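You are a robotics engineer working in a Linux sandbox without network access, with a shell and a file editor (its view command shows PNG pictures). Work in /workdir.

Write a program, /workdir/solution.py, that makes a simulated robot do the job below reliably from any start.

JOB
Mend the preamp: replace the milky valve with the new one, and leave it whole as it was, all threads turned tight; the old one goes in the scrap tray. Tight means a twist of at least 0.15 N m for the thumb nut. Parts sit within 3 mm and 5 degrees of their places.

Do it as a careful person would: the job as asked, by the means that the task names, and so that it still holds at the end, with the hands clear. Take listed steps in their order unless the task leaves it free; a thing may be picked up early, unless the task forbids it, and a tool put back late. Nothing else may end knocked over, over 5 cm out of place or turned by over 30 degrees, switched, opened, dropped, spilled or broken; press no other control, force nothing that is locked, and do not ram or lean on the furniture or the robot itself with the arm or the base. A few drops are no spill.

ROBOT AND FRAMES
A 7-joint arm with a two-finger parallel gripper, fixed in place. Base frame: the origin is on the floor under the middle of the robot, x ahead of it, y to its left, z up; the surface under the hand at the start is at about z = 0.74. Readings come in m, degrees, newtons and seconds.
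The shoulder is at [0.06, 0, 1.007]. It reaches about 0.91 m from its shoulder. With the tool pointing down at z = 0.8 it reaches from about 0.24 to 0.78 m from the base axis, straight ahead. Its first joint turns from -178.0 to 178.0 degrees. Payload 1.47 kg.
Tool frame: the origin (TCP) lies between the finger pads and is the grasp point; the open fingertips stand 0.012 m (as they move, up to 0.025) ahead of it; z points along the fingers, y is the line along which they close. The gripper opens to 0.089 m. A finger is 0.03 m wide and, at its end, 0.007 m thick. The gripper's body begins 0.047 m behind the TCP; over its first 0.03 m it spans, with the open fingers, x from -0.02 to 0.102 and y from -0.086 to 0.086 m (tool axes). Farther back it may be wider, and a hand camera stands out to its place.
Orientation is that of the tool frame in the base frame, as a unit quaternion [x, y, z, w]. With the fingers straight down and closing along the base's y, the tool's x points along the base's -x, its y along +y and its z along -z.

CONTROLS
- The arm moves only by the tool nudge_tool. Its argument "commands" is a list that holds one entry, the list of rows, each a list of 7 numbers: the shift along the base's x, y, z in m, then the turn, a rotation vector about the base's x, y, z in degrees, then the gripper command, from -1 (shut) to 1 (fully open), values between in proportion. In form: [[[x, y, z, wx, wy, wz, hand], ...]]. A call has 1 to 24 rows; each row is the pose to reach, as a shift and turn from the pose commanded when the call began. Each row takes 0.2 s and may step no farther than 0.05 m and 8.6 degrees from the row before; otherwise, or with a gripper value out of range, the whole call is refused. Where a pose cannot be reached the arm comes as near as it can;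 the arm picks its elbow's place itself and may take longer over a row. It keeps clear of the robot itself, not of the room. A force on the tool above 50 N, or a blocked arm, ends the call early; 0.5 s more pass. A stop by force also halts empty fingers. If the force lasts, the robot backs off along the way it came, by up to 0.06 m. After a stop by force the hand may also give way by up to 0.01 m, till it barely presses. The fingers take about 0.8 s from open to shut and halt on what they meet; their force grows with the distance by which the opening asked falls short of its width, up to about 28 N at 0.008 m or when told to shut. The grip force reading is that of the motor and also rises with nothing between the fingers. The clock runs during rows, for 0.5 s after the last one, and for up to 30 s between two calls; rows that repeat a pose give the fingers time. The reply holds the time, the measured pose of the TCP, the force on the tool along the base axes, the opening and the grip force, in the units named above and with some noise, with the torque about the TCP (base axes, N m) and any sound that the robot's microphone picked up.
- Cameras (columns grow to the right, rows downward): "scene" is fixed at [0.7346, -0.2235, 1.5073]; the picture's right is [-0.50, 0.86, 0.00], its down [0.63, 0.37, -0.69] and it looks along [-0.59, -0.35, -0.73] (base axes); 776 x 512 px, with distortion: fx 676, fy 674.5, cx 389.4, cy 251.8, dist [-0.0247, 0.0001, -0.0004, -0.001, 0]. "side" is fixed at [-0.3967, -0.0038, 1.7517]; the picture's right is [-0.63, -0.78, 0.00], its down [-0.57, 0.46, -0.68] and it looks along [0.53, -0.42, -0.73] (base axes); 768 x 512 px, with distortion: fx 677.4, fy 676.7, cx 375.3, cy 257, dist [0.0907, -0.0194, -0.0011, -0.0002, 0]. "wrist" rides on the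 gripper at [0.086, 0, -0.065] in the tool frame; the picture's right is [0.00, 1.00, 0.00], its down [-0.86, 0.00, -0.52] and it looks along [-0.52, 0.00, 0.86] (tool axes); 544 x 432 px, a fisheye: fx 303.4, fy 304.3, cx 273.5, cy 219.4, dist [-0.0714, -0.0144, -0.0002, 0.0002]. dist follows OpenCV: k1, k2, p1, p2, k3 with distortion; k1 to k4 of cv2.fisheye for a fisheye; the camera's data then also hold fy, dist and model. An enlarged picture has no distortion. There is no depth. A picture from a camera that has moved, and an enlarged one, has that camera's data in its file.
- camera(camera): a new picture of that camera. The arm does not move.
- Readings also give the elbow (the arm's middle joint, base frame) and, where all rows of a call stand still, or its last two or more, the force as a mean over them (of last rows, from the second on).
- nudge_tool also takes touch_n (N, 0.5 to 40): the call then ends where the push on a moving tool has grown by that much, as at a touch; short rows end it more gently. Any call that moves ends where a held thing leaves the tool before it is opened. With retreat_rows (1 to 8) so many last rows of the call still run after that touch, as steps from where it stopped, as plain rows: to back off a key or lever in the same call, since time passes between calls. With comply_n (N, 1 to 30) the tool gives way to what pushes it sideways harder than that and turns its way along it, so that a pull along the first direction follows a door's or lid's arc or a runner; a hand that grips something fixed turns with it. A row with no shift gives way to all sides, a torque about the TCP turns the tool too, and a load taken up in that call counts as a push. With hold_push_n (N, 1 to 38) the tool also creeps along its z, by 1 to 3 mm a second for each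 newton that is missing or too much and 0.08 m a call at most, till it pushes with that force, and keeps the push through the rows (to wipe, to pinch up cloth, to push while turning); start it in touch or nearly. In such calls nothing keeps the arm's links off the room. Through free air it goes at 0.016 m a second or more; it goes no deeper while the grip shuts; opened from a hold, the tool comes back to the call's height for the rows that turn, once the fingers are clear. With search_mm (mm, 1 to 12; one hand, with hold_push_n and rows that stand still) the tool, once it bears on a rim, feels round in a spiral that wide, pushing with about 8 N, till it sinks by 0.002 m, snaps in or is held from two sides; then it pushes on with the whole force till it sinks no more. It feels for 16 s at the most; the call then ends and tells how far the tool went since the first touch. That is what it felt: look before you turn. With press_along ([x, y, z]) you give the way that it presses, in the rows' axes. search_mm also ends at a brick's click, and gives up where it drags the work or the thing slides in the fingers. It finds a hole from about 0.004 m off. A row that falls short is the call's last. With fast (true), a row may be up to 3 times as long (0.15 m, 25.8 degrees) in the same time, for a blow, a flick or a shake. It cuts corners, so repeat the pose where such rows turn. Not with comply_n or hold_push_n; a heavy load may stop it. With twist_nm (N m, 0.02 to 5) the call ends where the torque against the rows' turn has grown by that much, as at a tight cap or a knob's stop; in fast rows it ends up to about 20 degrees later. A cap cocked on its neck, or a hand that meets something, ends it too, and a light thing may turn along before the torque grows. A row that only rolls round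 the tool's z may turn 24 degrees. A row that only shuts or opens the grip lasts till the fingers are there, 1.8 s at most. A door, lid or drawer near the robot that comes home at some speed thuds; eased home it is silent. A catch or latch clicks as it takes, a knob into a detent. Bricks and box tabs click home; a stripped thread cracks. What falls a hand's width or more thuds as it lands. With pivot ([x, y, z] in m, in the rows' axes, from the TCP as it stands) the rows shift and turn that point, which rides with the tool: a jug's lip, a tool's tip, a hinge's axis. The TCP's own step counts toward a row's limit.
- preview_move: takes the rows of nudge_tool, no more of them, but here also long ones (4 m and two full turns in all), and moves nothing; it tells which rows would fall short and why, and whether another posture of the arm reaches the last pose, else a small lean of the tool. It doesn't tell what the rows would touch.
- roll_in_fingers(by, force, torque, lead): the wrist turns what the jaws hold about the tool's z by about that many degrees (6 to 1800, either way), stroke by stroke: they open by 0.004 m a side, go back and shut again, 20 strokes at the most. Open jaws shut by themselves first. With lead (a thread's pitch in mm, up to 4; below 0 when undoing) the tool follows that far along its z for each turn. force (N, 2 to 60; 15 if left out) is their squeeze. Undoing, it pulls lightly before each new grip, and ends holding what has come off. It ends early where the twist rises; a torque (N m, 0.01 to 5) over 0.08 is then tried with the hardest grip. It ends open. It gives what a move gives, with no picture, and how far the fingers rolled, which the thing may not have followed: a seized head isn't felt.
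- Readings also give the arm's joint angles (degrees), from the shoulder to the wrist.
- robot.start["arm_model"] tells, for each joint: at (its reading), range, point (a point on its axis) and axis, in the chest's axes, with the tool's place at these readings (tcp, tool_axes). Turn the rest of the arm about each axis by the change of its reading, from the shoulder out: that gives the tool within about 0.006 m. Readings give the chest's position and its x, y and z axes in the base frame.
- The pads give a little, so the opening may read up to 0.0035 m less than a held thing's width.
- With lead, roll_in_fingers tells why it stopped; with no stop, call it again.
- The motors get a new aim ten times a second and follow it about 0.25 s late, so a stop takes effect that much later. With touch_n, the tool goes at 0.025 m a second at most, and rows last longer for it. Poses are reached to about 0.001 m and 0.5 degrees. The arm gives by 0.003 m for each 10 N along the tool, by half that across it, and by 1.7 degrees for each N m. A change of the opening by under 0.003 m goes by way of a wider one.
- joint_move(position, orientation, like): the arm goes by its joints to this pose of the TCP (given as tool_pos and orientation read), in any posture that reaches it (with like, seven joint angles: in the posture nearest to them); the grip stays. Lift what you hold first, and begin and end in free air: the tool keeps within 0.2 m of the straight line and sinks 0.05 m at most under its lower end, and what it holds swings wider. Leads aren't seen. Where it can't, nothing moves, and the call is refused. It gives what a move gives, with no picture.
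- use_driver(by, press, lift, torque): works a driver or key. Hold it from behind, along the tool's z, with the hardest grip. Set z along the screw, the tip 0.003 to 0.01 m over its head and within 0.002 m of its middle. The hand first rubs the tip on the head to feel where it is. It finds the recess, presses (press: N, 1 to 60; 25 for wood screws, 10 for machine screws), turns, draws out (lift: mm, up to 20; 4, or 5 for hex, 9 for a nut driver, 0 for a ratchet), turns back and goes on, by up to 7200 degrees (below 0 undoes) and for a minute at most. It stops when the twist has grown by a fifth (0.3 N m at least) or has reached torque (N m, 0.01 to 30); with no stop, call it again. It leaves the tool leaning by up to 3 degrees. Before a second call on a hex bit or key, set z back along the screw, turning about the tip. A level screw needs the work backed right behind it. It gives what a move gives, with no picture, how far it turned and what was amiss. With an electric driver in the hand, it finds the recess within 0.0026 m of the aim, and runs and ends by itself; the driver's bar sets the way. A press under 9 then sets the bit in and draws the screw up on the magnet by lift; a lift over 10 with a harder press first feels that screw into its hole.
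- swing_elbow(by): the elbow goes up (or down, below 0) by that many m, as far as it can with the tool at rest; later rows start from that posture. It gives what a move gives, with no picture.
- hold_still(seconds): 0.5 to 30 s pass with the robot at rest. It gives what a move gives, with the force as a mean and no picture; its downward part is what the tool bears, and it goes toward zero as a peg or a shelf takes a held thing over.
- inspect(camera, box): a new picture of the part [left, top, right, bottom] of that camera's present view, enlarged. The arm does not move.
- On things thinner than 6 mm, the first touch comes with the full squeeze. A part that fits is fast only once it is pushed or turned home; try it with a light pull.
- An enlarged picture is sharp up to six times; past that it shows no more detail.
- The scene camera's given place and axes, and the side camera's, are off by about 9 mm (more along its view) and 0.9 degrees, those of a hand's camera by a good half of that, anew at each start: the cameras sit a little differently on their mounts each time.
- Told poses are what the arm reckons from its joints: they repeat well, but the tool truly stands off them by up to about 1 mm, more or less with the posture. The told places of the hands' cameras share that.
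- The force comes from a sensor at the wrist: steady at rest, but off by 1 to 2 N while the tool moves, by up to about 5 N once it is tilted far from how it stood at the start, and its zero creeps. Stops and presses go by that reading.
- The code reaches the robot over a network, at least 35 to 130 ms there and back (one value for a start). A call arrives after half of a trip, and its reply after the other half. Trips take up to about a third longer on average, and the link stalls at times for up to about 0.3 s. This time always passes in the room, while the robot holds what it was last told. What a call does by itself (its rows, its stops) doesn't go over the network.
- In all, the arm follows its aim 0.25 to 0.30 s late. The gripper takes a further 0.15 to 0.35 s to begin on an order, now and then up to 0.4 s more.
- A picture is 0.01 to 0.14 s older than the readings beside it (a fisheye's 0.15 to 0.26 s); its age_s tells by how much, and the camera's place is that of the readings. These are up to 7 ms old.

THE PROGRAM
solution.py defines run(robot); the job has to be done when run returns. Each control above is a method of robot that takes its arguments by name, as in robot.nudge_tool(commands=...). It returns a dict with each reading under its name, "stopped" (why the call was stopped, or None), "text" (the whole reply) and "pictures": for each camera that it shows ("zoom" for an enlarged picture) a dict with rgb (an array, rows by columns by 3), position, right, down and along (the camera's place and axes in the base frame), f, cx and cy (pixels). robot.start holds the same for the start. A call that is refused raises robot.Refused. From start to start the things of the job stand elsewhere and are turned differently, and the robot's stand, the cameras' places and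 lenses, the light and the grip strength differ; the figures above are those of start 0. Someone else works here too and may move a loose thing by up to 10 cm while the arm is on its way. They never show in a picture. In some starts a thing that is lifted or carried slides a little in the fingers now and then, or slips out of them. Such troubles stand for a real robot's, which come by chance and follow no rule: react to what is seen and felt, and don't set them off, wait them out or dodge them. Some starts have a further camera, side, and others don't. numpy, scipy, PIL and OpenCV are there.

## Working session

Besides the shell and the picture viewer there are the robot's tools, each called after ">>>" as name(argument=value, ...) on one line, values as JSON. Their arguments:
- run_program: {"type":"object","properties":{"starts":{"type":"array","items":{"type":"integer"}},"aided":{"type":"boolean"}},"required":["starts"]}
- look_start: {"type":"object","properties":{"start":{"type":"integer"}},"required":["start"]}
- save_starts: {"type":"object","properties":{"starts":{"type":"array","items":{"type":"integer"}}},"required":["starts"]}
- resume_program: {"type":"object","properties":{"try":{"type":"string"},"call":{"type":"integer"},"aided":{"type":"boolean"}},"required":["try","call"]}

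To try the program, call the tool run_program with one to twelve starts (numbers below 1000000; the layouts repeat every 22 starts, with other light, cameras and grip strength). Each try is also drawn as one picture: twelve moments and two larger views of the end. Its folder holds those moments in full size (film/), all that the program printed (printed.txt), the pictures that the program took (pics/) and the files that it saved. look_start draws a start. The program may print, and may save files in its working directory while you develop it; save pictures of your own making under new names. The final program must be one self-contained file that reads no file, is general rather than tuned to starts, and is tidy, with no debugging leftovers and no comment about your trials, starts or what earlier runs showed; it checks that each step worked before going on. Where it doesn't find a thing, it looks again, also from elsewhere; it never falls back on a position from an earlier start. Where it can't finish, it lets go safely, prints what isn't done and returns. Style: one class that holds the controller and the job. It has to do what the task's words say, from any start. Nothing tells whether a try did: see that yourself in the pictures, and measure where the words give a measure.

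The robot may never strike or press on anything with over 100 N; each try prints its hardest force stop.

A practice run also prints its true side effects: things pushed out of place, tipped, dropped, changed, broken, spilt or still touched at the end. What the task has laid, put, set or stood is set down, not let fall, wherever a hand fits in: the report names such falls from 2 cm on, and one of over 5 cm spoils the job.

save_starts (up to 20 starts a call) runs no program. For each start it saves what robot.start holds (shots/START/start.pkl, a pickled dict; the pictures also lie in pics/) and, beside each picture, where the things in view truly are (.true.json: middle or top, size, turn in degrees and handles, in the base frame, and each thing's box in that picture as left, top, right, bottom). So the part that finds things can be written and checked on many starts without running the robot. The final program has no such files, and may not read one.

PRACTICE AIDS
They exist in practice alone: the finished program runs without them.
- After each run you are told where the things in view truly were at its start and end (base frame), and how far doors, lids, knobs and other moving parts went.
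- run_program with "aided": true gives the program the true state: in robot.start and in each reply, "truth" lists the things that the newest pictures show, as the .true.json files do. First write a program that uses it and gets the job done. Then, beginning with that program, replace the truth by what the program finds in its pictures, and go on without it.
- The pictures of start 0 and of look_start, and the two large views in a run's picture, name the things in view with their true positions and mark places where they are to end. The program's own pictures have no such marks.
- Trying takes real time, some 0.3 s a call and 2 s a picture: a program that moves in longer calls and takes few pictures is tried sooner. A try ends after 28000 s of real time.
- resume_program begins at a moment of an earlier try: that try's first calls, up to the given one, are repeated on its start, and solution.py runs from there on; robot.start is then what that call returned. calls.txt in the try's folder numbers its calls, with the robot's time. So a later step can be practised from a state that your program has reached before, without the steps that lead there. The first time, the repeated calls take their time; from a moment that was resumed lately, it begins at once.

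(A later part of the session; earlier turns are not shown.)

```bash
cd /workdir; cat src/a_head.py
```

```text
"""Mend the preamp: swap the milky valve for the new one and close everything up again.

Lengths are in m and angles in degrees. A pose is a pair (position, rotation matrix).
The preamp's frame lies on the floor under the middle of its guard: x runs along the
guard, y from the preamp's front to its back.
"""
import itertools

import cv2
import numpy as np
from scipy import ndimage
from scipy.spatial.transform import Rotation

# The robot.
SHOULDER = np.array([0.06, 0.0, 1.007])
FULL_OPENING = 0.089
FINGERTIP = 0.0247          # ahead of the TCP, with the fingers nearly shut
WRIST_REACH = 0.638         # from the shoulder to the wrist joint
ROLL_LIMIT = 163.0          # of the last joint
CRUISE = 1.16               # a height of the TCP that clears everything on the bench
FINGERS_DOWN = np.diag([-1.0, 1.0, -1.0])
UP = np.array([0.0, 0.0, 1.0])

# The parts.
NUTS = ('left nut', 'right nut')
BENCH = 0.74
CHASSIS_TOP = BENCH + 0.046
SOCKET_TOP = BENCH + 0.059
GUARD_TOP = BENCH + 0.144
STUD_TOP = BENCH + 0.154
STUD_X, SOCKET_X = 0.068, 0.026
GUARD_HALF, GUARD_HEIGHT = (0.08, 0.026), 0.049
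NUT_RADIUS, NUT_HEIGHT, THREAD_PITCH = 0.0121, 0.016, 0.0008
VALVE_RADIUS, VALVE_LENGTH = 0.0146, 0.085
BASE_RADIUS, BASE_SPAN = 0.0156, (0.013, 0.032)     # the valve's base, from the spigot's tip
LYING = 91.5                # the lean of a valve that lies on its side
TRAY_HALF, TRAY_HEIGHT = (0.0425, 0.0625), 0.028
TIGHT, WELL_TIGHT = 0.15, 0.24      # N m: what is asked, and what is aimed for

# The work.
NUT_GRIP, VALVE_GRIP = 0.0115, 0.069    # the TCP over a nut's top, and over a valve's tip
STROKE = 324.0              # of the wrist on a thread
MOST_SETBACKS = 14
HOVER = 0.06                # from where a part is looked at before it is gripped
# Where the hand camera surveys the bench from, in the preamp's frame: x, y, heading and pitch.
SURVEY = ((-0.3, -0.08, 0, 0), (-0.05, -0.08, 0, 0), (0.2, -0.08, 0, 0),
          (0.3, 0.12, 270, 20), (0.05, 0.15, 270, 20), (-0.2, 0.15, 270, 20),
          (-0.1, -0.08, 180, 0), (0.2, -0.1, 180, 0), (0.42, -0.1, 180, 0))

# The map of the bench: its cell size and its extent in the preamp's frame.
CELL = 0.004
MAP_LOW, MAP_HIGH = np.array([-0.48, -0.36]), np.array([0.48, 0.36])
LEVELS = BENCH + 0.006 + 0.008 * np.arange(36)

# Channel weights that make an outline a rising edge, going from the part outward.
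DARK = np.array([1.0, 1.0, 1.0]) / 3
BRASS = np.array([-0.5, -0.5, 1.0])
TEAL = np.array([1.0, -0.5, -0.5])
RED = np.array([-0.4, 1.0, 0.0])


def require(condition, setback):
    """A setback ends the present attempt at a step."""
    if not condition:
        raise RuntimeError(setback)


def turn(axis, angle):
    """Rotation matrix about 'x', 'y' or 'z'."""
    c, s = np.cos(np.radians(angle)), np.sin(np.radians(angle))
    rows = {'x': [[1, 0, 0], [0, c, -s], [0, s, c]],
            'y': [[c, 0, s], [0, 1, 0], [-s, 0, c]],
            'z': [[c, -s, 0], [s, c, 0], [0, 0, 1]]}
    return np.array(rows[axis])


def wrap(angle):
    return (angle + 180) % 360 - 180


def bearing(vector):
    return np.degrees(np.arctan2(vector[1], vector[0]))


def unit(vector):
    return vector / (np.linalg.norm(vector, axis=-1, keepdims=True) + 1e-12)


def ramp(value, zero, one):
    return np.clip((value - zero) / (one - zero), 0, 1)


def tool_down(heading, pitch=0.0):
    """The fingers down and the hand camera looking along heading; a pitch raises the camera."""
    return turn('z', heading) @ turn('y', pitch) @ FINGERS_DOWN


def heading_of(rotation):
    return bearing(rotation[:, 1]) - 90


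def compose(outer, inner):
    return outer[0] + outer[1] @ inner[0], outer[1] @ inner[1]


def invert(pose):
    return -pose[1].T @ pose[0], pose[1].T


def raised(pose, height):
    return pose[0] + height * UP, pose[1]


def upright(rotation):
    """The rotation after the smallest turn that stands its z upright."""
    axis = np.cross(rotation[:, 2], UP)
    angle = np.arctan2(np.linalg.norm(axis), rotation[2, 2])
    return Rotation.from_rotvec(unit(axis) * angle).as_matrix() @ rotation


def lean(rotation):
    """How far the z of a rotation is from upright."""
    return np.degrees(np.arccos(np.clip(rotation[2, 2], -1, 1)))


def arm_posture(positions, rotations):
    """With the elbow up: the wrist's distance from the shoulder, its bend, and the last joint's angle."""
    along = rotations[..., 2]
    flange = positions - 0.247 * along - SHOULDER
    outward = unit(flange * [1, 1, 0])
    offset = outward
    for _ in range(3):
        wrist = flange - 0.076 * offset
        distance = np.linalg.norm(wrist, axis=-1)
        slope = np.arcsin(wrist[..., 2] / distance) - np.arccos(
            np.clip((distance ** 2 + 0.351 ** 2 - 0.297 ** 2) / (2 * 0.351 * distance), -1, 1))
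        forearm = np.cos(slope)[..., None] * outward + np.sin(slope)[..., None] * UP
        cosine = (forearm * along).sum(-1)
        offset = unit(forearm - cosine[..., None] * along)
    bend = np.degrees(np.arccos(np.clip(cosine, -1, 1))) * np.sign((offset * (outward + UP * 0.5)).sum(-1))
    roll = np.degrees(np.arctan2(-(offset * rotations[..., 1]).sum(-1), (offset * rotations[..., 0]).sum(-1)))
    return distance, bend, roll


def within_reach(pose):
    """The pose, drawn toward the shoulder as far as the arm's length asks for."""
    position, rotation = pose
    inward = unit((SHOULDER - position) * [1, 1, 0])
    for _ in range(4):
        position = position + inward * max(0.0, arm_posture(position, rotation)[0] - WRIST_REACH)
    return position, rotation


def box_points(low, high, spacing):
    """Points on the faces of a box."""
    ticks = [np.linspace(a, b, max(2, int(np.ceil((b - a) / spacing)) + 1)) for a, b in zip(low, high)]
    points = np.array(list(itertools.product(*ticks)))
    return points[(np.isclose(points, low) | np.isclose(points, high)).any(1)]


def finger_boxes(opening):
    """Points on the end, the middle and the links of each finger, in the tool frame."""
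    inner = opening / 2
    tip = FINGERTIP - 0.0127 * ramp(opening, 0.04, FULL_OPENING) ** 2
    boxes = [box_points((-0.015, inner, tip - 0.015), (0.015, inner + 0.008, tip), 0.008),
             box_points((-0.015, inner, tip - 0.036), (0.015, inner + 0.015, tip - 0.015), 0.011),
             box_points((-0.018, inner, -0.047), (0.018, inner + 0.04, tip - 0.036), 0.014)]
    return [box * [1, side, 1] for box in boxes for side in (-1, 1)]


def hand_points(opening):
    """Points on the hand and the wrist, in the tool frame."""
    return np.vstack([*finger_boxes(opening),
                      box_points((-0.02, -0.06, -0.077), (0.102, 0.06, -0.047), 0.015),
                      box_points((-0.045, -0.065, -0.15), (0.102, 0.065, -0.077), 0.025),
                      box_points((-0.06, -0.06, -0.29), (0.06, 0.06, -0.15), 0.04)])


def project(view, points, mount=None):
    """Pixels of base-frame points; mount is a further shift and turn of the camera."""
    local = (np.asarray(points) - view['position']) @ view['axes']
    if mount is not None:
        local = (local - mount[:3]) @ Rotation.from_rotvec(mount[3:]).as_matrix()
    x, y, z = local[..., 0], local[..., 1], local[..., 2]
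    k = view.get('dist', np.zeros(4))
    if view.get('model') == 'fisheye':
        radius = np.hypot(x, y) + 1e-12
        angle = np.arctan2(radius, z)
        scale = np.where(angle < 1.2, angle * np.polyval([*k[3::-1], 1], angle ** 2), 9) / radius
    else:
        z = np.maximum(z, 1e-6)
        scale = np.polyval([k[1], k[0], 1], np.minimum((x * x + y * y) / (z * z), 1)) / z
    return np.stack([view['cx'] + view['f'] * x * scale,
                     view['cy'] + view.get('fy', view['f']) * y * scale], -1)


def sample(image, pixels):
    """Image values at an array of pixels; NaN outside the image."""
    grid = np.clip(pixels.reshape(-1, pixels.shape[-2], 2), -9, 9999).astype(np.float32)
    values = cv2.remap(image, grid, None, cv2.INTER_LINEAR, borderValue=(np.nan,) * 4)
    return values.reshape(pixels.shape[:-1] + image.shape[2:])


def colour_maps(rgb, bench=None):
    """Soft maps of the materials in a picture, judged against the colour of the bench.

    Returns the maps and the bench's two log colour ratios, which are found unless given.
    """
    logs = np.log(cv2.GaussianBlur(rgb.astype(np.float32), (0, 0), 0.9) + 4)
    red, blue, light = logs[..., 0] - logs[..., 1], logs[..., 2] - logs[..., 1], logs.mean(2)
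    bright = light >= np.percentile(light, 50)
    if bench is None:
        woody = bright & (red > 0.05) & (red < -0.85 * blue) & (blue < -0.2) & (blue > -0.9)
        bench = np.median([red[woody], blue[woody]], 1) if woody.any() else np.array([0.2, -0.4])
    red, blue = red - float(bench[0]), blue - float(bench[1])
    tint = ramp(np.abs(red + 0.4 * blue), 0.085, 0.05) * ramp(blue, 0.15, 0.08) * ramp(blue, -0.32, -0.22)
    lit = bright & (tint > 0.5)
    light = light - float(np.median(light[lit] if lit.any() else light[bright]))
    teal = ramp(red, -0.19, -0.25) * ramp(light, -2.2, -1.7) * ramp(blue, 0.55, 0.45)
    maps = {'wood': tint * ramp(light, -1.0, -0.7),
            'brass': ramp(blue, -0.25, -0.45) * ramp(red, 0.45, 0.3),
            'red': ramp(red, 0.35, 0.55),
            'teal': teal,
            'dark': ramp(light, -0.6, -1.1) * ramp(red, 0.3, 0.15) * ramp(blue, -0.35, -0.2) * (1 - teal),
            'white': ramp(blue, 0.12, 0.2) * ramp(light, -0.75, -0.4) * ramp(np.abs(red + 0.12), 0.12, 0.08),
            'light': light}
    return maps, bench


def told_pose(picture):
    return np.array(picture['position']), np.stack([picture['right'], picture['down'], picture['along']], 1)


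def make_view(picture, mount, bench, screens=()):
    """A picture with its camera's true pose and its material maps; clouds of points screen parts of it."""
    view = dict(picture, told=told_pose(picture))
    view['position'], view['axes'] = compose(view['told'], mount)
    maps, view['bench'] = colour_maps(picture['rgb'], bench)
    gains = np.exp([view['bench'][0], 0, view['bench'][1]]).astype(np.float32)
    maps['balanced'] = cv2.GaussianBlur(picture['rgb'].astype(np.float32), (0, 0), 0.7) / gains
    hidden = np.zeros(picture['rgb'].shape[:2], np.uint8)
    if picture.get('model') == 'fisheye':
        hidden = 1 - cv2.circle(hidden, (int(picture['cx']), int(picture['cy'])), int(0.88 * picture['f']), 1, -1)
    for cloud in screens:
        cv2.fillConvexPoly(hidden, cv2.convexHull(project(view, cloud).astype(np.int32)), 1)
    for name, image in maps.items():
        image[hidden > 0] = np.nan
        view[name] = image
    return view


def plane(centre, yaw, low, high, cell, z):
    """A level grid of base-frame points; columns run along the turned x, rows along y."""
    x, y = np.meshgrid(np.arange(low[0], high[0] + 1e-9, cell), np.arange(low[1], high[1] + 1e-9, cell))
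    return np.dstack([x, y, 0 * x]) @ turn('z', yaw).T + [centre[0], centre[1], z]


def seen(views, material, points):
    """For each view, how much the points look like a material; NaN where they are not in sight."""
    return np.stack([sample(view[material], project(view, points)) for view in views])


def agreed(values, share):
    """The value that lies a share of the way up among the views that see a point."""
    count = np.isfinite(values).sum(0)
    rank = (share * np.maximum(count - 1, 0) + 0.5).astype(int)
    return np.nan_to_num(np.take_along_axis(np.sort(values, 0), rank[None], 0)[0])


def patch(cell, yaw, half, centre=(0, 0), rounding=0.0, rim=0.0):
    """An averaging kernel over a turned, rounded rectangle, or over a rim of that width round it."""
    reach = int(np.hypot(abs(centre[0]) + half[0], abs(centre[1]) + half[1]) / cell + rim / cell) + 2
    local = plane((0, 0), -yaw, [-reach * cell] * 2, [reach * cell] * 2, cell, 0)[..., :2]
    beyond = np.abs(local - centre) - half + rounding
    distance = np.linalg.norm(np.maximum(beyond, 0), axis=2) + np.minimum(beyond.max(2), 0) - rounding
    kernel = ramp(distance, rim + cell / 2, rim - cell / 2)
    if rim:
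        kernel = kernel - ramp(distance, cell / 2, -cell / 2)
    return (kernel / kernel.sum()).astype(np.float32)


def average(image, kernel):
    return cv2.filter2D(image.astype(np.float32), -1, kernel, borderType=cv2.BORDER_CONSTANT)


def peaks(score, count, apart):
    """The rows and columns of the highest peaks of a score map, some cells apart."""
    score = score.astype(np.float32)
    found = []
    for _ in range(count):
        row, column = np.unravel_index(np.argmax(score), score.shape)
        found.append((row, column))
        cv2.circle(score, (int(column), int(row)), int(apart), -9.0, -1)
    return found


def arc(centre, radius, weights, count=16, span=(0, 360)):
    """Outline points of a level circle, a row each: point, tangent, outward way, channel weights."""
    angles = np.radians(span[0] + (span[1] - span[0]) * (np.arange(count) + 0.5) / count)
    outward = np.stack([np.cos(angles), np.sin(angles), 0 * angles], 1)
    return np.hstack([centre + radius * outward, np.cross(UP, outward), outward, np.tile(weights, (count, 1))])


def rectangle(centre, half, weights, counts):
    """Outline points of a level rectangle, with so many on each side along x and along y."""
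    rows = []
    for along, side in itertools.product((0, 1), (-1, 1)):
        tangent, outward = np.eye(3)[along], side * np.eye(3)[1 - along]
        for share in (np.arange(counts[along]) + 0.5) / counts[along] * 1.8 - 0.9:
            point = centre + share * half[along] * tangent + half[1 - along] * outward
            rows.append([*point, *tangent, *outward, *weights])
    return np.array(rows)


def placed(outline, position, rotation):
    """An outline moved from its part's frame into the base frame."""
    vectors = outline[:, :9].reshape(-1, 3) @ rotation.T
    return np.hstack([vectors.reshape(-1, 9) + [*position, *[0] * 6], outline[:, 9:]])


def nut_outline(eye, bore):
    """A nut's top face, which is its origin, for a camera at eye: the far rim and the bore."""
    away = bearing(-eye)
    rim = arc(np.zeros(3), NUT_RADIUS, BRASS, 16, (away - 70, away + 70))
    return np.vstack([rim, arc(np.zeros(3), 0.0026, DARK, 24)]) if bore else rim


def guard_outline(slots):
    """The guard's top plate, whose middle is its origin: its rim and, if asked, its slots."""
    return np.vstack([rectangle(np.zeros(3), np.subtract(GUARD_HALF, 0.0002), DARK, (16, 6))]
                     + slots * [rectangle(np.array([x, 0, 0]), (0.0019, 0.0169), DARK, (1, 2))
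                                for x in np.linspace(-0.045, 0.045, 10)])


def chassis_outline(eye):
    """Those upper edges of the chassis that stand out against the bench, in the preamp's frame."""
    outline = rectangle(np.array([0, 0.02375, CHASSIS_TOP - 0.003]), (0.094, 0.05905), TEAL, (24, 16))
    outline = outline[((eye - outline[:, :3]) * outline[:, 6:9]).sum(1) < -0.004]
    for low, high in (((-0.083, -0.029, GUARD_TOP - GUARD_HEIGHT), (0.083, 0.029, GUARD_TOP + NUT_HEIGHT)),
                      ((-0.077, 0.04, CHASSIS_TOP), (-0.013, 0.078, CHASSIS_TOP + 0.049)),
                      ((0.035, 0.047, CHASSIS_TOP), (0.065, 0.078, CHASSIS_TOP + 0.043))):
        crossings = (np.array([low, high]) - eye)[:, None] / (outline[:, :3] - eye)
        outline = outline[crossings.min(0).max(1) > crossings.max(0).min(1)]
    return outline


def socket_outline(eye, holes):
    """A socket's top face, which is its origin: its far rim and, if asked, its eight pin holes."""
    away = bearing(-eye)
    pins = [arc(turn('z', angle) @ [0.00873, 0, 0], 0.0014, DARK, 6) for angle in np.arange(22.5, 360, 45)]
    return np.vstack([arc(np.zeros(3), 0.018, -DARK, 24, (away - 80, away + 80))] + holes * pins)


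def valve_outline(eye, glass):
    """A valve's outline for a camera at eye; its origin is the spigot's tip, its z points to the dome."""
    facing = bearing(eye)
    flank = np.degrees(np.arccos(min(1.0, BASE_RADIUS / (np.hypot(*eye[:2]) + 1e-9))))
    spread = min(flank - 5, 65) if eye[2] > BASE_SPAN[0] else 65
    rim = arc(BASE_SPAN[0] * UP, BASE_RADIUS - 0.0003, DARK, 20,
              np.array([-spread, spread]) + facing + (0 if eye[2] > BASE_SPAN[0] else 180))
    rim[:, 6:9] = 0.2 * rim[:, 6:9] * np.sign(eye[2] - BASE_SPAN[0]) - UP
    parts = [rim]
    lines = [(BASE_RADIUS, np.linspace(0.015, 0.030, 8))] + glass * [(VALVE_RADIUS, np.linspace(0.04, 0.07, 6))]
    for (radius, heights), side in itertools.product(lines, (-1, 1)):
        outward = turn('z', facing + side * flank)[:, 0]
        parts += [[[*(radius * outward + height * UP), *UP, *outward, *DARK]] for height in heights]
    if glass:
        centre = (VALVE_LENGTH - VALVE_RADIUS) * UP
        sight = unit(eye - centre)
        across = unit(np.cross(UP, sight))
        frame = np.stack([np.cross(sight, across), -across, sight], 1)
        parts.append(placed(arc(np.zeros(3), VALVE_RADIUS, DARK, 20, (-80, 80)), centre, frame))
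    return np.vstack(parts)


def find_edges(view, outline, reach, mount):
    """Looks across each outline point for its edge: pixels, normals in m a pixel, and weights."""
    points = outline[:, :3]
    pixels, ahead, outside = (project(view, points + 1e-4 * step, mount)
                              for step in (0, outline[:, 3:6], outline[:, 6:9]))
    normals = unit((ahead - pixels)[:, ::-1] * [1, -1])
    normals *= np.sign((normals * (outside - pixels)).sum(1))[:, None]
    scale = view['f'] / np.linalg.norm(points - view['position'], axis=1)
    half = int(np.ceil(max(2.0, reach * np.median(scale)) * 2))
    steps = 0.5 * np.arange(-half - 1, half + 2)
    colours = sample(view['balanced'], pixels[:, None] + steps[:, None] * normals[:, None])
    profile = (colours * outline[:, None, 9:]).sum(2)
    slope, steps = np.nan_to_num(profile[:, 2:] - profile[:, :-2]), steps[1:-1]
    rows = np.arange(len(points))
    best = np.argmax(slope * np.exp(-0.5 * (steps / steps[-1]) ** 2), 1)
    inside = (best > 0) & (best < len(steps) - 1)
    for _ in range(3):
        best = np.clip(best, 1, len(steps) - 2)
        before, here, after = (slope[rows, best + k] for k in (-1, 0, 1))
        offset = steps[best] + 0.25 * np.clip((before - after) / np.minimum(before - 2 * here + after, -1e-6), -2, 2)
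        best = best + np.argmax([before, here, after], 0) - 1
    weights = inside * ramp(here, 0.8, 3.0)
    weights[np.isnan(profile[:, half + 1])] = np.nan
    return pixels + offset[:, None] * normals, normals / scale[:, None], weights


def fit_outline(views, outline, pose, spread, reaches, calibrate=False):
    """Fits a part's outline to the edges in some views.

    spread gives the expected errors of the pose: shifts along and turns about the part's axes.
    Returns the pose, the share of the outline that lies on edges and, if asked, the camera's mount.
    """
    scales = np.array([*spread[:3], *np.radians(spread[3:])] + calibrate * ([0.01] * 3 + [0.015] * 3))

    def unpack(state):
        change = state * scales
        rotation = pose[1] @ Rotation.from_rotvec(change[3:6]).as_matrix()
        return pose[0] + pose[1] @ change[:3], rotation, change[6:] if calibrate else None

    def misses(state):
        position, rotation, mount = unpack(state)
        return np.concatenate([
            ((project(view, shape[:, :3] @ rotation.T + position, mount) - pixels) * normals).sum(1)
            for view, shape, pixels, normals, _ in matches])

    state = np.zeros(len(scales))
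    for reach in reaches:
        position, rotation, mount = unpack(state)
        shapes = [(view, outline((view['position'] - position) @ rotation)) for view in views]
        matches = [(view, shape, *find_edges(view, placed(shape, position, rotation), reach, mount))
                   for view, shape in shapes if len(shape)]
        if not matches:
            return pose, 0.0, mount
        weights = np.concatenate([match[4] for match in matches])
        noise = max(reach / 4, 0.0002)
        for _ in range(3):
            miss = misses(state)
            slopes = np.stack([(misses(state + step) - miss) / 1e-3 for step in 1e-3 * np.eye(len(state))], 1)
            trust = np.nan_to_num(weights) / (noise ** 2 + miss ** 2) / 4
            state = state - np.linalg.solve(slopes.T @ (slopes * trust[:, None]) + np.eye(len(state)),
                                            slopes.T @ (trust * miss) + state)
    in_sight = np.isfinite(weights)
    on_edge = np.nan_to_num(weights) * (np.abs(misses(state)) < 0.7 * reaches[-1])
    position, rotation, mount = unpack(state)
    return (position, rotation), on_edge.sum() / max(in_sight.sum(), len(weights) / 3), mount
```

```bash
cd /workdir; cat src/a2_map.py
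```

```text
def cylinder_points(radius, low, high, spacing, centre=(0, 0)):
    """Points on an upright cylinder and its two ends."""
    points = box_points((-radius, -radius, low), (radius, radius, high), spacing)
    points[:, :2] *= (np.abs(points[:, :2]).max(1) / (np.hypot(*points[:, :2].T) + 1e-9))[:, None]
    return points + [*centre, 0]


def part_points(name, spacing):
    """Points on a part, in its own frame."""
    if name in NUTS:
        return cylinder_points(NUT_RADIUS, -NUT_HEIGHT, 0, spacing)
    if name == 'guard':
        return box_points((*np.negative(GUARD_HALF), -GUARD_HEIGHT), (*GUARD_HALF, 0), spacing)
    if name == 'tray':
        points = box_points((*np.negative(TRAY_HALF), 0), (*TRAY_HALF, TRAY_HEIGHT), spacing)
        return points[(np.abs(points[:, :2]) > np.subtract(TRAY_HALF, 0.004)).any(1)]
    if name == 'preamp':
        return np.vstack([box_points((-0.094, -0.035, BENCH), (0.094, 0.083, CHASSIS_TOP), spacing),
                          box_points((0.054, -0.053, BENCH), (0.074, -0.035, BENCH + 0.034), spacing),
                          box_points((-0.074, 0.043, CHASSIS_TOP), (-0.016, 0.075, BENCH + 0.092), spacing),
                          cylinder_points(0.0125, CHASSIS_TOP, BENCH + 0.086, spacing, (0.05, 0.0625)),
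                          *[cylinder_points(radius, CHASSIS_TOP, top, spacing, (side * x, 0)) for side in (-1, 1)
                            for radius, top, x in ((0.004, STUD_TOP, STUD_X), (0.018, SOCKET_TOP, SOCKET_X))]])
    return np.vstack([cylinder_points(0.01, 0, BASE_SPAN[0], spacing),
                      cylinder_points(BASE_RADIUS, BASE_SPAN[0], VALVE_LENGTH - 0.008, spacing),
                      cylinder_points(0.009, VALVE_LENGTH - 0.008, VALVE_LENGTH, spacing)])


def moved(pose, points):
    return np.asarray(points) @ pose[1].T + pose[0]


def scan(views, frame):
    """What the views agree on at each cell and level of the map that lies in a frame."""
    layers = []
    for z in LEVELS:
        points = plane(frame[0], bearing(frame[1][:, 0]), MAP_LOW, MAP_HIGH, CELL, z)
        pixels = [project(view, points) for view in views]
        values = {material: np.stack([sample(view[material], place) for view, place in zip(views, pixels)])
                  for material in ('wood', 'dark', 'white', 'brass', 'red')}
        layer = {material: agreed(value, 0.25) for material, value in values.items()}
        layer['views'] = np.isfinite(values['wood']).sum(0)
        layer['solid'] = (values['wood'] > 0.7).sum(0) <= layer['views'] // 6
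        layer['wood'] = agreed(values['wood'], 0.5)
        layers.append(layer)
    return {key: np.array([layer[key] for layer in layers]) for key in layers[0]}


def relief(volume, known):
    """The height of what stands on each cell, leaving out the known cells and what lies before the bench.

    A thing counts as far up as it is unbroken; round a thin dark neck, a wider head counts too.
    """
    solid = volume['solid'] & ~known
    solid &= (np.cumsum(~volume['solid'][0], 0) > 0) | volume['solid'][0].all(0)
    standing = np.cumprod(ndimage.binary_dilation(solid, np.ones((1, 3, 3)), mask=np.roll(solid, 1, 0)), 0) > 0
    feet = ndimage.label(standing[1])[0]
    areas = np.bincount(feet.ravel())[feet] * CELL ** 2
    dark = solid & (volume['dark'] > 0.6) & (volume['views'] >= 2)
    necks = dark[6:9].all(0) & (areas < 0.006) & (feet > 0)
    heads = dark & ndimage.binary_dilation(necks, ndimage.iterate_structure(np.ones((3, 3)), 11))
    return np.where(standing | heads, LEVELS[:, None, None] + 0.004, BENCH).max(0)


def template(name):
    """How a part shows in a scan: groups of (material, points inside it), and points just outside."""
    def ring(radius, *heights):
        return np.array([turn('z', angle) @ [radius, 0, z] for z in heights for angle in range(0, 360, 60)])

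    if name in NUTS:
        return [('brass', ring(0.007, -0.004, -0.01))], np.vstack([ring(0.022, -0.008), ring(0.005, 0.024)])
    if name in ('guard', 'tray'):
        material, half, z = ('dark', GUARD_HALF, -0.004) if name == 'guard' else ('red', TRAY_HALF, 0.014)
        inner, outer = (rectangle(z * UP, np.add(half, gap), DARK, (6, 4))[:, :3] for gap in (-0.007, 0.009))
        return [(material, inner)], outer
    glass = 'dark' if name == 'new valve' else 'white'
    groups = [('dark', ring(0.007, 0.022)), (glass, ring(0.003, 0.056)), (glass, ring(0.005, 0.074))]
    return groups, np.vstack([ring(0.026, 0.022, 0.05, 0.074), ring(0.004, -0.012, 0.102)])


def resting_poses(name):
    """The ways in which a part can rest on a level surface at height zero."""
    turns = [turn('z', yaw) for yaw in range(0, 360, 10)]
    if name in NUTS:
        return [(NUT_HEIGHT * UP, np.eye(3))]
    if name in ('guard', 'tray'):
        return [((name == 'guard') * GUARD_HEIGHT * UP, rotation) for rotation in turns[:18]]
    return [(0 * UP, np.eye(3))] + [(BASE_RADIUS * UP, rotation @ turn('y', LYING)) for rotation in turns]


def candidates(volume, name, support, count):
    """The best matches of a part that rests at some height: (score, pose in the map's frame)."""
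    groups, outside = template(name)

    def mean(material, points):
        points = points[points[:, 2] > support]
        levels = np.abs(points[:, 2:] - LEVELS).argmin(1)
        shifts = -np.round(points[:, 1::-1] / CELL).astype(int)
        return np.mean([np.roll(volume[material][level], shift, (0, 1)) for level, shift in zip(levels, shifts)], 0)

    poses = [raised(pose, support) for pose in resting_poses(name)]
    scores = np.array([np.prod([mean(material, moved(pose, points)) for material, points in groups], 0)
                       ** (1 / len(groups)) * (1 - mean(groups[-1][0], moved(pose, outside))) ** 2
                       * (1 - 0.7 * mean('solid', moved(pose, outside))) for pose in poses])
    found = []
    for row, column in peaks(scores.max(0), count, 0.02 / CELL):
        position, rotation = poses[scores[:, row, column].argmax()]
        found.append((scores[:, row, column].max(), (position + [*(MAP_LOW + CELL * np.array([column, row])), 0], rotation)))
    return found


def cells(frame, points):
    """The rows and columns of the map in a frame at which base-frame points lie."""
    local = np.clip(moved(invert(frame), points)[..., :2], MAP_LOW, MAP_HIGH)
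    index = np.round((local - MAP_LOW) / CELL).astype(int)
    return index[..., 1], index[..., 0]


def match_preamp(views, centre, reach):
    """The best match of the preamp near a point, by its teal chassis, dark middle and brass nuts."""
    cell = 0.006

    def layer(material, z):
        return agreed(seen(views, material, plane(centre, 0, [-reach] * 2, [reach] * 2, cell, z)), 0.5)

    teal, dark, brass = layer('teal', CHASSIS_TOP), layer('dark', GUARD_TOP), layer('brass', GUARD_TOP + NUT_HEIGHT)
    best = 0.0, None
    for yaw in range(0, 360, 6):
        nuts = [average(brass, patch(cell, yaw, (0.016, 0.016), (side * STUD_X, 0), 0.016)) for side in (-1, 1)]
        score = ((np.minimum(*nuts) + 0.02) * (average(teal, patch(cell, yaw, (0.095, 0.06), (0, 0.024))) + 0.02)
                 * (average(dark, patch(cell, yaw, (0.05, 0.022))) + 0.02))
        row, column = peaks(score, 1, 1)[0]
        if score[row, column] > best[0]:
            position = np.array([*(centre[:2] + cell * np.array([column, row]) - reach), 0])
            best = score[row, column], (position, turn('z', yaw))
    return best


def part_outline(name, eye, details):
    """A part's outline in its own frame; without details, only edges that have no close neighbours."""
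    if name in NUTS:
        return nut_outline(eye, details)
    if name == 'guard':
        return guard_outline(details)
    if name == 'tray':
        return rectangle(TRAY_HEIGHT * UP, TRAY_HALF, RED, (10, 14))
    if name == 'socket':
        return socket_outline(eye, details)
    return valve_outline(eye, name == 'new valve')


def fit_part(views, name, pose, frame, spread, reaches):
    """Fits a part that may have shifted along and turned about the axes of a frame: its pose and quality."""
    inner = compose(invert(frame), pose)
    for details, stage in ((False, reaches[:-2]), (True, reaches[-2:])):
        frame, quality, _ = fit_outline(
            views, lambda eye: placed(part_outline(name, moved(invert(inner), eye), details), *inner),
            frame, spread, stage)
    return compose(frame, inner), quality


def with_stripe(views, pose):
    """A valve's pose turned so that its x points to the white stripe; None if that isn't in sight."""
    outward = arc(np.zeros(3), 1, DARK, 360, (-0.5, 359.5))[:, :3]
    points = moved(pose, outward * (BASE_RADIUS + 0.0003) + np.linspace(0.017, 0.028, 6)[:, None, None] * UP)
    ridges = []
    for view in views:
        light = np.median(sample(view['light'], project(view, points)), 0)
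        sight = unit((moved(invert(pose), view['position']) - outward * BASE_RADIUS) * [1, 1, 0])
        ridge = (np.mean([np.roll(light, step) for step in range(-5, 6)], 0)
                 - np.maximum(np.roll(light, 14), np.roll(light, -14)))
        ridges.append(np.nan_to_num(ridge) * ((sight * outward).sum(1) > 0.3))
    ridge = np.max(ridges, 0)
    return (pose[0], pose[1] @ turn('z', ridge.argmax())) if ridge.max() > 0.25 else None


def grasps(name, pose):
    """The tool poses in which a resting part can be gripped, and the pitch of each."""
    position, rotation = pose
    headings = range(0, 360, 4)
    if name in NUTS:
        options = [(position + NUT_GRIP * UP, heading, 0) for heading in headings]
    elif name == 'guard':
        options = [(position + 0.004 * UP, bearing(rotation[:, 0]) + half, 0) for half in (0, 180)]
    elif lean(rotation) < 45:
        options = [(moved(pose, VALVE_GRIP * UP), bearing(rotation[:, 0]) + heading, pitch)
                   for heading in headings for pitch in (0, -10, 10, -20, 20, -30, 30)]
    else:
        options = []
        for half, pitch in ((0, 0), (180, 0), (0, 40), (0, 50), (0, 60)):
            heading = bearing(rotation[:, 2]) + half
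            corner = tool_down(heading, pitch) @ [-0.015 * (pitch > 0), 0, FINGERTIP]
            options.append((moved(pose, 0.052 * UP) - 0.012 * UP - corner, heading, pitch))
    return [((point, tool_down(heading, pitch)), pitch) for point, heading, pitch in options]


def resting_pose(name, rotation, point):
    """The pose in which a part of that rotation rests with its middle on a point."""
    if 'valve' not in name:
        return point + (NUT_HEIGHT if name in NUTS else GUARD_HEIGHT) * UP, rotation
    if lean(rotation) < 45:
        return point, rotation
    return point + BASE_RADIUS * UP - rotation[:, 2] * [1, 1, 0] * VALVE_LENGTH / 2, rotation


def width_of(name):
    """A part's width between the fingers."""
    return 2 * (NUT_RADIUS if name in NUTS else GUARD_HALF[1] if name == 'guard' else VALVE_RADIUS)
```

```bash
cd /workdir; sed -n 1,410p src/b_class.py
```

```text
class Mender:
    """Holds the robot, what is known of the bench, and the steps of the job."""

    def __init__(self, robot):
        self.robot = robot
        self.readings = robot.start
        self.opening = robot.start['opening']
        self.chance = np.random.default_rng(0)
        self.lens = robot.start['pictures']['wrist']
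        self.lens_in_tool = compose(invert(self.pose), told_pose(self.lens))
        self.mount = np.zeros(3), np.eye(3)     # the hand camera's true pose in its told one
        self.bench_colour = None
        self.preamp = None
        self.chart = None                       # the map's frame, heights and bare bench
        self.fields = {}
        self.seats = {'guard': (GUARD_TOP * UP, np.eye(3))}
        for side, nut, valve in zip((-1, 1), NUTS, ('good valve', 'old valve')):
            self.seats[nut] = np.array([side * STUD_X, 0, GUARD_TOP + NUT_HEIGHT]), np.eye(3)
            self.seats[valve] = np.array([side * SOCKET_X, 0, CHASSIS_TOP]), turn('z', -90)
        self.fitted = set(self.seats)
        self.loose = {'tray': None, 'new valve': None}
        self.done = set()                       # the parts that were checked in their last place
        self.mistakes = []                      # places where a part seemed to be but was not
        self.held = None
        self.in_hand = None

    # Moving

    @property
    def pose(self):
        return np.array(self.readings['tool_pos']), Rotation.from_quat(self.readings['orientation']).as_matrix()

    @property
    def roll(self):
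        return self.readings['joint angles'][6]

    @property
    def push(self):
        """The upward force on the tool."""
        return self.readings.get('mean force', self.readings['ft_force'])[2]

    def nudge(self, rows, **feel):
        """Runs rows of (shift, turn), notices a part that is lost, and tells whether something stopped them."""
        hand = np.clip(2 * self.opening / FULL_OPENING - 1, -1, 1)
        commands = [[[float(value) for value in (*shift, *spin, hand)] for shift, spin in rows]]
        self.readings = self.robot.nudge_tool(commands=commands, **feel)
        if self.held and self.readings['opening'] < width_of(self.held) - 0.008:
            name = self.release()
            raise RuntimeError(f'the {name} slipped out of the fingers')
        return bool(self.readings['stopped'])

    def shift(self, rise, count=1, rest=0, **feel):
        """Goes straight up or down from the pose that was last commanded."""
        rows = [(rise * UP * min(1, step / count), 0 * UP) for step in range(1, count + rest + 1)]
        return self.nudge(rows, **feel)

    def follow(self, poses, **feel):
        poses = poses + poses[-1:]
        for first in range(0, len(poses), 20):
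            position, rotation = self.pose
            rows = [(point - position, Rotation.from_matrix(turned @ rotation.T).as_rotvec(degrees=True))
                    for point, turned in poses[first:first + 20]]
            if self.nudge(rows, **feel):
                require(feel, 'the arm met something')
                return True
        require(feel or np.linalg.norm(self.pose[0] - poses[-1][0]) < 0.006, 'the arm fell short')
        return False

    def move(self, goal, pace=0.04, **feel):
        """Goes to a pose in a straight line, so far a row."""
        position, rotation = self.pose
        shift, spin = goal[0] - position, Rotation.from_matrix(goal[1] @ rotation.T).as_rotvec()
        count = int(max(np.linalg.norm(shift) / pace, np.degrees(np.linalg.norm(spin)) / 7.5)) + 1
        return self.follow([within_reach((position + share * shift, Rotation.from_rotvec(share * spin).as_matrix() @ rotation))
                            for share in np.arange(1, count + 1) / count], **feel)

    def arc_to(self, goal):
        """Poses on the floor along an arc about the shoulder, turning the way that the last joint allows."""
        ends = []
        for (position, rotation), roll in ((self.pose, self.roll), (goal, arm_posture(*goal)[2])):
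            azimuth = bearing(position - SHOULDER)
            heading = 180 + azimuth - roll
            heading += wrap(heading_of(rotation) - heading)
            tilt = Rotation.from_matrix(tool_down(heading).T @ rotation).as_rotvec(degrees=True)
            ends.append(np.array([azimuth, np.hypot(*(position - SHOULDER)[:2]), heading, *tilt]))
        change = np.abs(ends[1] - ends[0])
        length = np.hypot(np.radians(change[0]) * max(ends[0][1], ends[1][1]), change[1])
        count = int(max(length / 0.04, np.linalg.norm(change[2:]) / 7.5)) + 2
        return [(SHOULDER * [1, 1, 0] + radius * turn('z', azimuth)[:, 0],
                 tool_down(heading) @ Rotation.from_rotvec(tilt, degrees=True).as_matrix())
                for azimuth, radius, heading, *tilt in np.linspace(*ends, count)]

    def travel(self, goal):
        """Goes up as far as the way needs, across, and down to a pose."""
        way = self.arc_to(goal)
        points = hand_points(max(self.opening, self.readings['opening']))
        if self.held:
            points = np.vstack([points, moved(self.in_hand, part_points(self.held, 0.012))])
        floor = BENCH + (0.1 if np.linalg.norm(way[-1][0] - way[0][0]) > 0.04 else 0.02)
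        lowest = min((points @ rotation.T)[:, 2].min() for _, rotation in way)
        level = max(self.pose[0][2], goal[0][2], floor - lowest)
        while True:
            path = [within_reach(raised(pose, level)) for pose in way]
            if level >= CRUISE or self.room(path, points).min() >= 0.02:
                break
            level += 0.01
        if level > self.pose[0][2] + 0.002:
            self.move(path[0])
        self.follow(path[1:])
        if np.linalg.norm(self.pose[0] - goal[0]) > 0.002:
            self.move(goal)

    def twist(self, angle, shift=0 * UP, **feel):
        """Rolls the hand about the vertical, with a slight shift on the way."""
        count = int(abs(angle) / 23.5) + 1
        return self.nudge([(share * shift, share * angle * UP) for share in np.arange(1, count + 1) / count], **feel)

    def draw_up(self, steps, limit):
        """Pulls what is gripped up by some steps; where that takes more than a force, goes back and says so."""
        for count, step in enumerate(steps, 1):
            self.shift(step, 2, rest=2)
            if self.push < -limit:
                self.shift(-sum(steps[:count]), 2)
                return False
        return True

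    def set_fingers(self, opening):
        self.opening = opening
        self.shift(0)

    def rise(self):
        """Goes up clear of everything and takes the arm's plain posture, elbow up."""
        position, rotation = self.pose
        self.move((np.array([*position[:2], max(position[2], CRUISE)]), rotation))
        position, rotation = self.handy(self.pose[0], heading_of(rotation))
        like = [bearing(position - SHOULDER), 0, 0, 100, 0, 90, arm_posture(position, rotation)[2]]
        self.readings = self.robot.joint_move(position=position.tolist(), like=[float(angle) for angle in like],
                                              orientation=Rotation.from_matrix(rotation).as_quat().tolist())

    @staticmethod
    def handy(position, heading, pitch=0.0):
        """A pose near the one asked for that the arm reaches with ease."""
        outward = (position - SHOULDER) * [1, 1, 0]
        position = position + unit(outward) * max(0.0, 0.3 - np.linalg.norm(outward))
        roll = np.clip(wrap(180 + bearing(outward) - heading), -150, 150)
        return within_reach((position, tool_down(180 + bearing(outward) - roll, pitch)))

    # Seeing

    def look(self, point=None, size=0.0, at_hand=False):
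        """A view from the hand; if asked, enlarged round a point. A held part screens it unless it is looked at."""
        palm = box_points((-0.02, -0.04, -0.048), (0.045, 0.04, -0.046), 0.02)
        screens = [moved(self.pose, box) for box in (palm, *finger_boxes(self.readings['opening']))]
        if self.held and not at_hand:
            screens.append(moved(compose(self.pose, self.in_hand), 1.05 * part_points(self.held, 0.012)))
        if point is None:
            picture = self.robot.camera(camera='wrist')['pictures']['wrist']
        else:
            lens = dict(self.lens)
            lens['position'], lens['axes'] = compose(compose(self.pose, self.lens_in_tool), self.mount)
            half = min(lens['f'] * size / np.linalg.norm(point - lens['position']), 200)
            middle = np.clip(project(lens, point), half, np.array(lens['rgb'].shape[1::-1]) - half)
            box = [int(value) for value in (*(middle - half), *(middle + half))]
            picture = self.robot.inspect(camera='wrist', box=box)['pictures']['zoom']
        return make_view(picture, self.mount, self.bench_colour, screens)

    def face(self, point, heading, height=0.135):
        """Brings the hand camera to look at a point along a heading, from as near as there is room."""
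        for lift in np.arange(height, 0.4, 0.02):
            pose = self.handy(point + lift * UP + (0.047 - 0.6 * lift) * turn('z', heading)[:, 0], heading)
            if self.room([pose], hand_points(self.opening))[0] >= 0.02:
                break
        self.travel(pose)

    def find_preamp(self):
        """Finds the preamp roughly: in the first pictures, or else by looking round."""
        views = [make_view(picture, self.mount, None) for picture in self.robot.start['pictures'].values()]
        score, pose = max((match_preamp([view], self.pose[0], 0.6) for view in views), key=lambda match: match[0])
        here = bearing(self.pose[0] - SHOULDER)
        for azimuth in sorted(range(-160, 161, 40), key=lambda angle: abs(angle - here)):
            if score > 0.13:
                break
            self.travel(self.handy(SHOULDER * [1, 1, 0] + turn('z', azimuth) @ [0.45, 0, CRUISE], azimuth + 30))
            score, pose = match_preamp([self.look()], self.pose[0], 0.6)
        require(score > 0.13, 'the preamp is not in sight')
        self.preamp = pose

    def preamp_outline(self, eye, details):
        """The preamp as it now is, in its own frame."""
        return np.vstack([chassis_outline(eye)] + [
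            placed(part_outline(name, eye - self.seats[name][0], details), *self.seats[name])
            for name in ('guard', *NUTS) if name in self.fitted])

    def fit_preamp(self, views, reaches, calibrate=False):
        """The preamp's pose in some views and the quality of the fit; may correct the camera's mount too."""
        pose = self.preamp
        for details, stage in ((False, reaches[:-3]), (True, reaches[-3:])):
            pose, quality, change = fit_outline(views, lambda eye: self.preamp_outline(eye, details), pose,
                                                (0.01, 0.01, 0, 0, 0, 3), stage, calibrate)
            if calibrate:
                self.mount = compose(self.mount, (change[:3], Rotation.from_rotvec(change[3:]).as_matrix()))
                for view in views:
                    view['position'], view['axes'] = compose(view['told'], self.mount)
        return pose, quality

    def strays(self, pose):
        """How far a pose of the preamp puts its studs from where they are thought to be."""
        studs = [[-STUD_X, 0, 0], [STUD_X, 0, 0]]
        return np.linalg.norm(moved(pose, studs) - moved(self.preamp, studs), axis=1).max()

    def confirm_preamp(self, view):
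        pose, quality = self.fit_preamp([view], (0.006, 0.004, 0.003, 0.002, 0.0015))
        require(quality > 0.3 and self.strays(pose) < 0.003, 'the preamp is not where it was')

    def survey(self):
        """Looks the bench over, finds the preamp and the loose parts, and maps the rest."""
        views, first = [], self.chart is None
        for x, y, heading, pitch in SURVEY:
            heading += bearing(self.preamp[1][:, 0])
            eye = moved(self.preamp, [x, y, 1.1]) + self.chance.uniform(-0.02, 0.02, 3) * [1, 1, 0]
            self.travel(self.handy(eye + 0.086 * turn('z', heading)[:, 0], heading, pitch))
            views.append(self.look())
        self.bench_colour = np.median([view['bench'] for view in views], 0)
        pose, quality = self.fit_preamp(views, (0.004, 0.003, 0.002, 0.0015))
        if first or quality < 0.4 or self.strays(pose) > 0.002:
            self.study_preamp(views, first)
        self.make_chart(views)

    def study_preamp(self, views, calibrate):
        """Finds the preamp's exact pose, and the camera's mount with it, from afar and then from close by."""
        self.preamp = match_preamp(views, self.preamp[0], 0.3)[1]
        self.preamp, quality = self.fit_preamp(views, (0.016, 0.01, 0.006, 0.004, 0.003, 0.002, 0.0015), calibrate)
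        require(quality > 0.4, 'the preamp cannot be made out')
        close = []
        for x, heading in ((STUD_X, 180), (STUD_X, 270), (-STUD_X, 270), (-STUD_X, 0)):
            self.travel(self.handy(moved(self.preamp, [x, 0, STUD_TOP + 0.07]), bearing(self.preamp[1][:, 0]) + heading))
            close.append(self.look())
        self.preamp, quality = self.fit_preamp(views + 2 * close, (0.003, 0.002, 0.0015, 0.001), calibrate)
        require(quality > 0.4, 'the preamp cannot be made out')

    def make_chart(self, views):
        volume = scan(views, self.preamp)
        for name in list(self.loose):
            if name in self.seats and self.is_seated(name, views):
                self.note_fitted(name)
            else:
                self.loose[name] = self.pick_out(volume, name)
        known = np.zeros(volume['solid'].shape[1:], bool)
        for name, pose in self.parts().items():
            known[cells(self.preamp, moved(pose, part_points(name, 0.003)))] = True
        known = ndimage.binary_dilation(ndimage.binary_fill_holes(known), iterations=3)
        heights = relief(volume, known)
        self.chart = self.preamp, heights, (heights == BENCH) & (volume['wood'][0] > 0.6) & ~known
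        self.fields = {}

    def is_seated(self, name, views):
        """Whether a part that was lost by its seat is in it after all."""
        seat, last = self.seat(name), self.loose[name]
        return bool(last) and np.linalg.norm((last[0] - seat[0])[:2]) < 0.02 and all(
            agreed(seen(views, material, moved(seat, points)[None]), 0.25).mean() > 0.5
            for material, points in template(name)[0][-2:])

    def pick_out(self, volume, name):
        """The likeliest place of a loose part in a scan, or None."""
        last, found = self.loose[name], []
        taken = [place for other, place in self.mistakes if other == name]
        taken += [self.loose[other][0] for other in NUTS if name in NUTS and other != name and self.loose.get(other)]
        for score, pose in candidates(volume, name, BENCH, 12):
            x, y = moved(pose, ('valve' in name) * VALVE_LENGTH / 2 * UP)[:2]
            pose = compose(self.preamp, pose)
            if (abs(x) > 0.1 or abs(y - 0.024) > 0.065) and all(np.linalg.norm(pose[0] - place) > 0.015 for place in taken):
                distance = np.hypot(x, y) / 2 if last is None else np.linalg.norm((pose[0] - last[0])[:2])
                found.append((score - distance, score, pose))
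        found = [entry for entry in found if entry[1] > 0.3]
        if not found:
            return None
        pose = max(found, key=lambda entry: entry[0])[2]
        if name == 'guard' and last is not None and pose[1][:, 0] @ last[1][:, 0] < 0:
            return pose[0], pose[1] @ turn('z', 180)
        return pose

    def locate(self, name, views, reach=0.012):
        """Finds the exact pose of a loose part near where it is thought to rest."""
        pose = self.loose[name]
        middle = moved(pose, ('valve' in name) * 0.047 * UP), np.eye(3)
        lying = bool(lean(pose[1]) > 45)
        spread = reach / 2, reach / 2, 0.0005, 0, 0, 8 * (lying or name in ('guard', 'tray'))
        guesses = [pose] + lying * [compose((middle[0], turn('z', 180)), compose(invert(middle), pose))]
        found, quality = max((fit_part(views, name, guess, middle, spread, (reach, reach / 2, 0.003, 0.002, 0.0012))
                              for guess in guesses), key=lambda fit: fit[1])
        if quality < 0.4:
            self.mistakes.append((name, pose[0]))
        require(quality >= 0.4, f'the {name} is not where it was thought to be')
        self.loose[name] = found
        return found

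    def check_hand(self):
        """Measures how the held part sits in the fingers; returns the view."""
        name, pose = self.held, compose(self.pose, self.in_hand)
        if name == 'guard':
            view, spread = self.look(at_hand=True), (0.005, 0.0003, 0.003, 0.3, 4, 0.5)
        elif name in NUTS:
            view, spread = self.look(pose[0], 0.025, True), (0.002, 0.0002, 0.0007, 0, 1, 0)
        else:
            view, spread = self.look(moved(pose, 0.025 * UP), 0.04, True), (0.002, 0.0002, 0.002, 0.3, 3, 0)
        reaches = (0.012,) * (name == 'guard') + (0.006, 0.003, 0.0015, 0.0008)
        found, quality = fit_part([view], 'held valve' if 'valve' in name else name, pose, self.pose, spread, reaches)
        if quality > 0.35:
            self.in_hand = compose(invert(self.pose), found)
        return view

    # Planning

    def seat(self, name):
        return compose(self.preamp, self.seats[name])

    def parts(self):
        """The poses of all parts that are known and not in the hand."""
        parts = {'preamp': self.preamp, **{name: self.seat(name) for name in sorted(self.fitted)}, **self.loose}
        return {name: pose for name, pose in parts.items() if pose is not None}

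    def obstacles(self, without=None):
        """The distances to the nearest thing on the bench, and over the bench to the end of its bare part."""
        parts = {name: pose for name, pose in self.parts().items() if name != without}
        key = tuple((name, *np.round(pose[0] / CELL)) for name, pose in parts.items())
        if key not in self.fields:
            frame, heights, bare = self.chart
            heights = heights.copy()
            for name, pose in parts.items():
                points = moved(pose, part_points(name, 0.0025))
                np.maximum.at(heights, cells(frame, points), points[:, 2])
            levels = BENCH + CELL * np.arange(1, 90)
            self.fields = {key: (ndimage.distance_transform_edt(levels[:, None, None] > heights + CELL / 2) * CELL,
                                 ndimage.distance_transform_edt(np.pad(bare & (heights == BENCH), 1))[1:-1, 1:-1] * CELL)}
        return self.fields[key]

    def room(self, poses, points, without=None):
        """For each pose, how far the points that ride with it stay from the things on the bench."""
        if self.chart is None:
            return np.ones(len(poses))
        field = self.obstacles(without)[0]
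        cloud = np.array([moved(pose, points) for pose in poses])
        levels = np.clip(np.round((cloud[..., 2] - BENCH) / CELL).astype(int) - 1, 0, len(field) - 1)
        return field[(levels, *cells(self.chart[0], cloud))].min(1)

    def room_for_hand(self, poses, name):
        """The room round the hand at each pose, with its fingers off a part; -1 where it cannot get down there."""
        points = hand_points(width_of(name) + 0.02)
        room = self.room(poses, points, name)
        room[[moved(pose, points)[:, 2].min() < BENCH + 0.001 for pose in poses]] = -1
        positions, rotations = map(np.array, zip(*poses))
        for lift in (0, HOVER):
            distance, bend, roll = arm_posture(positions + lift * UP, rotations)
            room[(distance > WRIST_REACH) | (distance < 0.25) | (bend < 20) | (np.abs(roll) > ROLL_LIMIT)] = -1
        return room

    def choose_grasp(self, name, pose, merit=lambda grasp, pitch: -abs(pitch) / 60):
        """The grasp with the best merit and room, out of those that have room enough."""
        options = grasps(name, pose)
        room = self.room_for_hand([grasp for grasp, _ in options], name)
        scores = [merit(grasp, pitch) + min(space, 0.025) / 0.025 - abs(arm_posture(*grasp)[2] - self.roll) / 1500
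                  + self.chance.uniform(0, 0.02) if space >= 0.004 else -99
                  for (grasp, pitch), space in zip(options, room)]
        require(max(scores) > -99, f'there is no room to grip the {name}')
        return options[int(np.argmax(scores))][0]

    def choose_place(self, points, rotation, merit):
        """The pose on one of some points, in any yaw, with the best merit for the held part and room for the hand."""
        options = [resting_pose(self.held, turn('z', yaw) @ rotation, point) for yaw in range(0, 360, 15) for point in points]
        scores = merit(options)
        best = np.argsort(-scores)[:1200]
        tools = [self.tool_for(options[index]) for index in best]
        room = self.room_for_hand(tools, self.held)
        rolls = arm_posture(*map(np.array, zip(*tools)))[2]
        scores = (scores[best] + np.minimum(room, 0.04) / 0.04 - np.abs(rolls - self.roll) / 1000
                  - ramp(np.abs(rolls), 130, 200) - 99 * (room < 0.004))
        require(scores.max() > -50, f'there is no room to put the {self.held} down')
        return options[best[scores.argmax()]]

    def free_place(self, rotation):
        """A pose for the held part on bare bench: near by, but well away from other things."""
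        frame, spare = self.chart[0], self.obstacles()[1]
        points = plane(frame[0], bearing(frame[1][:, 0]), (-0.3, -0.3), (0.3, 0.16), 0.02, BENCH).reshape(-1, 3)
        points = points[spare[cells(frame, points)] > 0.025]
        require(len(points), 'there is no bare place on the bench')
        shape, wanted = part_points(self.held, 0.02), 0.1 if 'valve' in self.held else 0.05

        def merit(poses):
            cloud = np.array([moved(pose, shape) for pose in poses])
            space, middle = spare[cells(frame, cloud)].min(1), cloud.mean(1)
            scores = (2 * np.minimum(space, wanted) / wanted - 99 * (space < 0.012)
                      - np.linalg.norm((middle - self.pose[0])[:, :2], axis=1)
                      - 3 * ramp(np.abs(np.linalg.norm((middle - SHOULDER)[:, :2], axis=1) - 0.46), 0.1, 0.25))
            if self.loose.get('new valve'):
                scores -= ramp(np.linalg.norm(cloud - self.loose['new valve'][0], axis=2).min(1), 0.16, 0.05)
            return scores + self.chance.uniform(0, 0.03, len(poses))

        return self.choose_place(points, rotation, merit)

    def tool_for(self, pose):
        """The tool pose that puts the held part in a pose."""
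        return compose(pose, invert(self.in_hand))

    # Handling

    def grip(self, name, pose):
        """Shuts the fingers on a part that is in a pose."""
        self.set_fingers(0)
```

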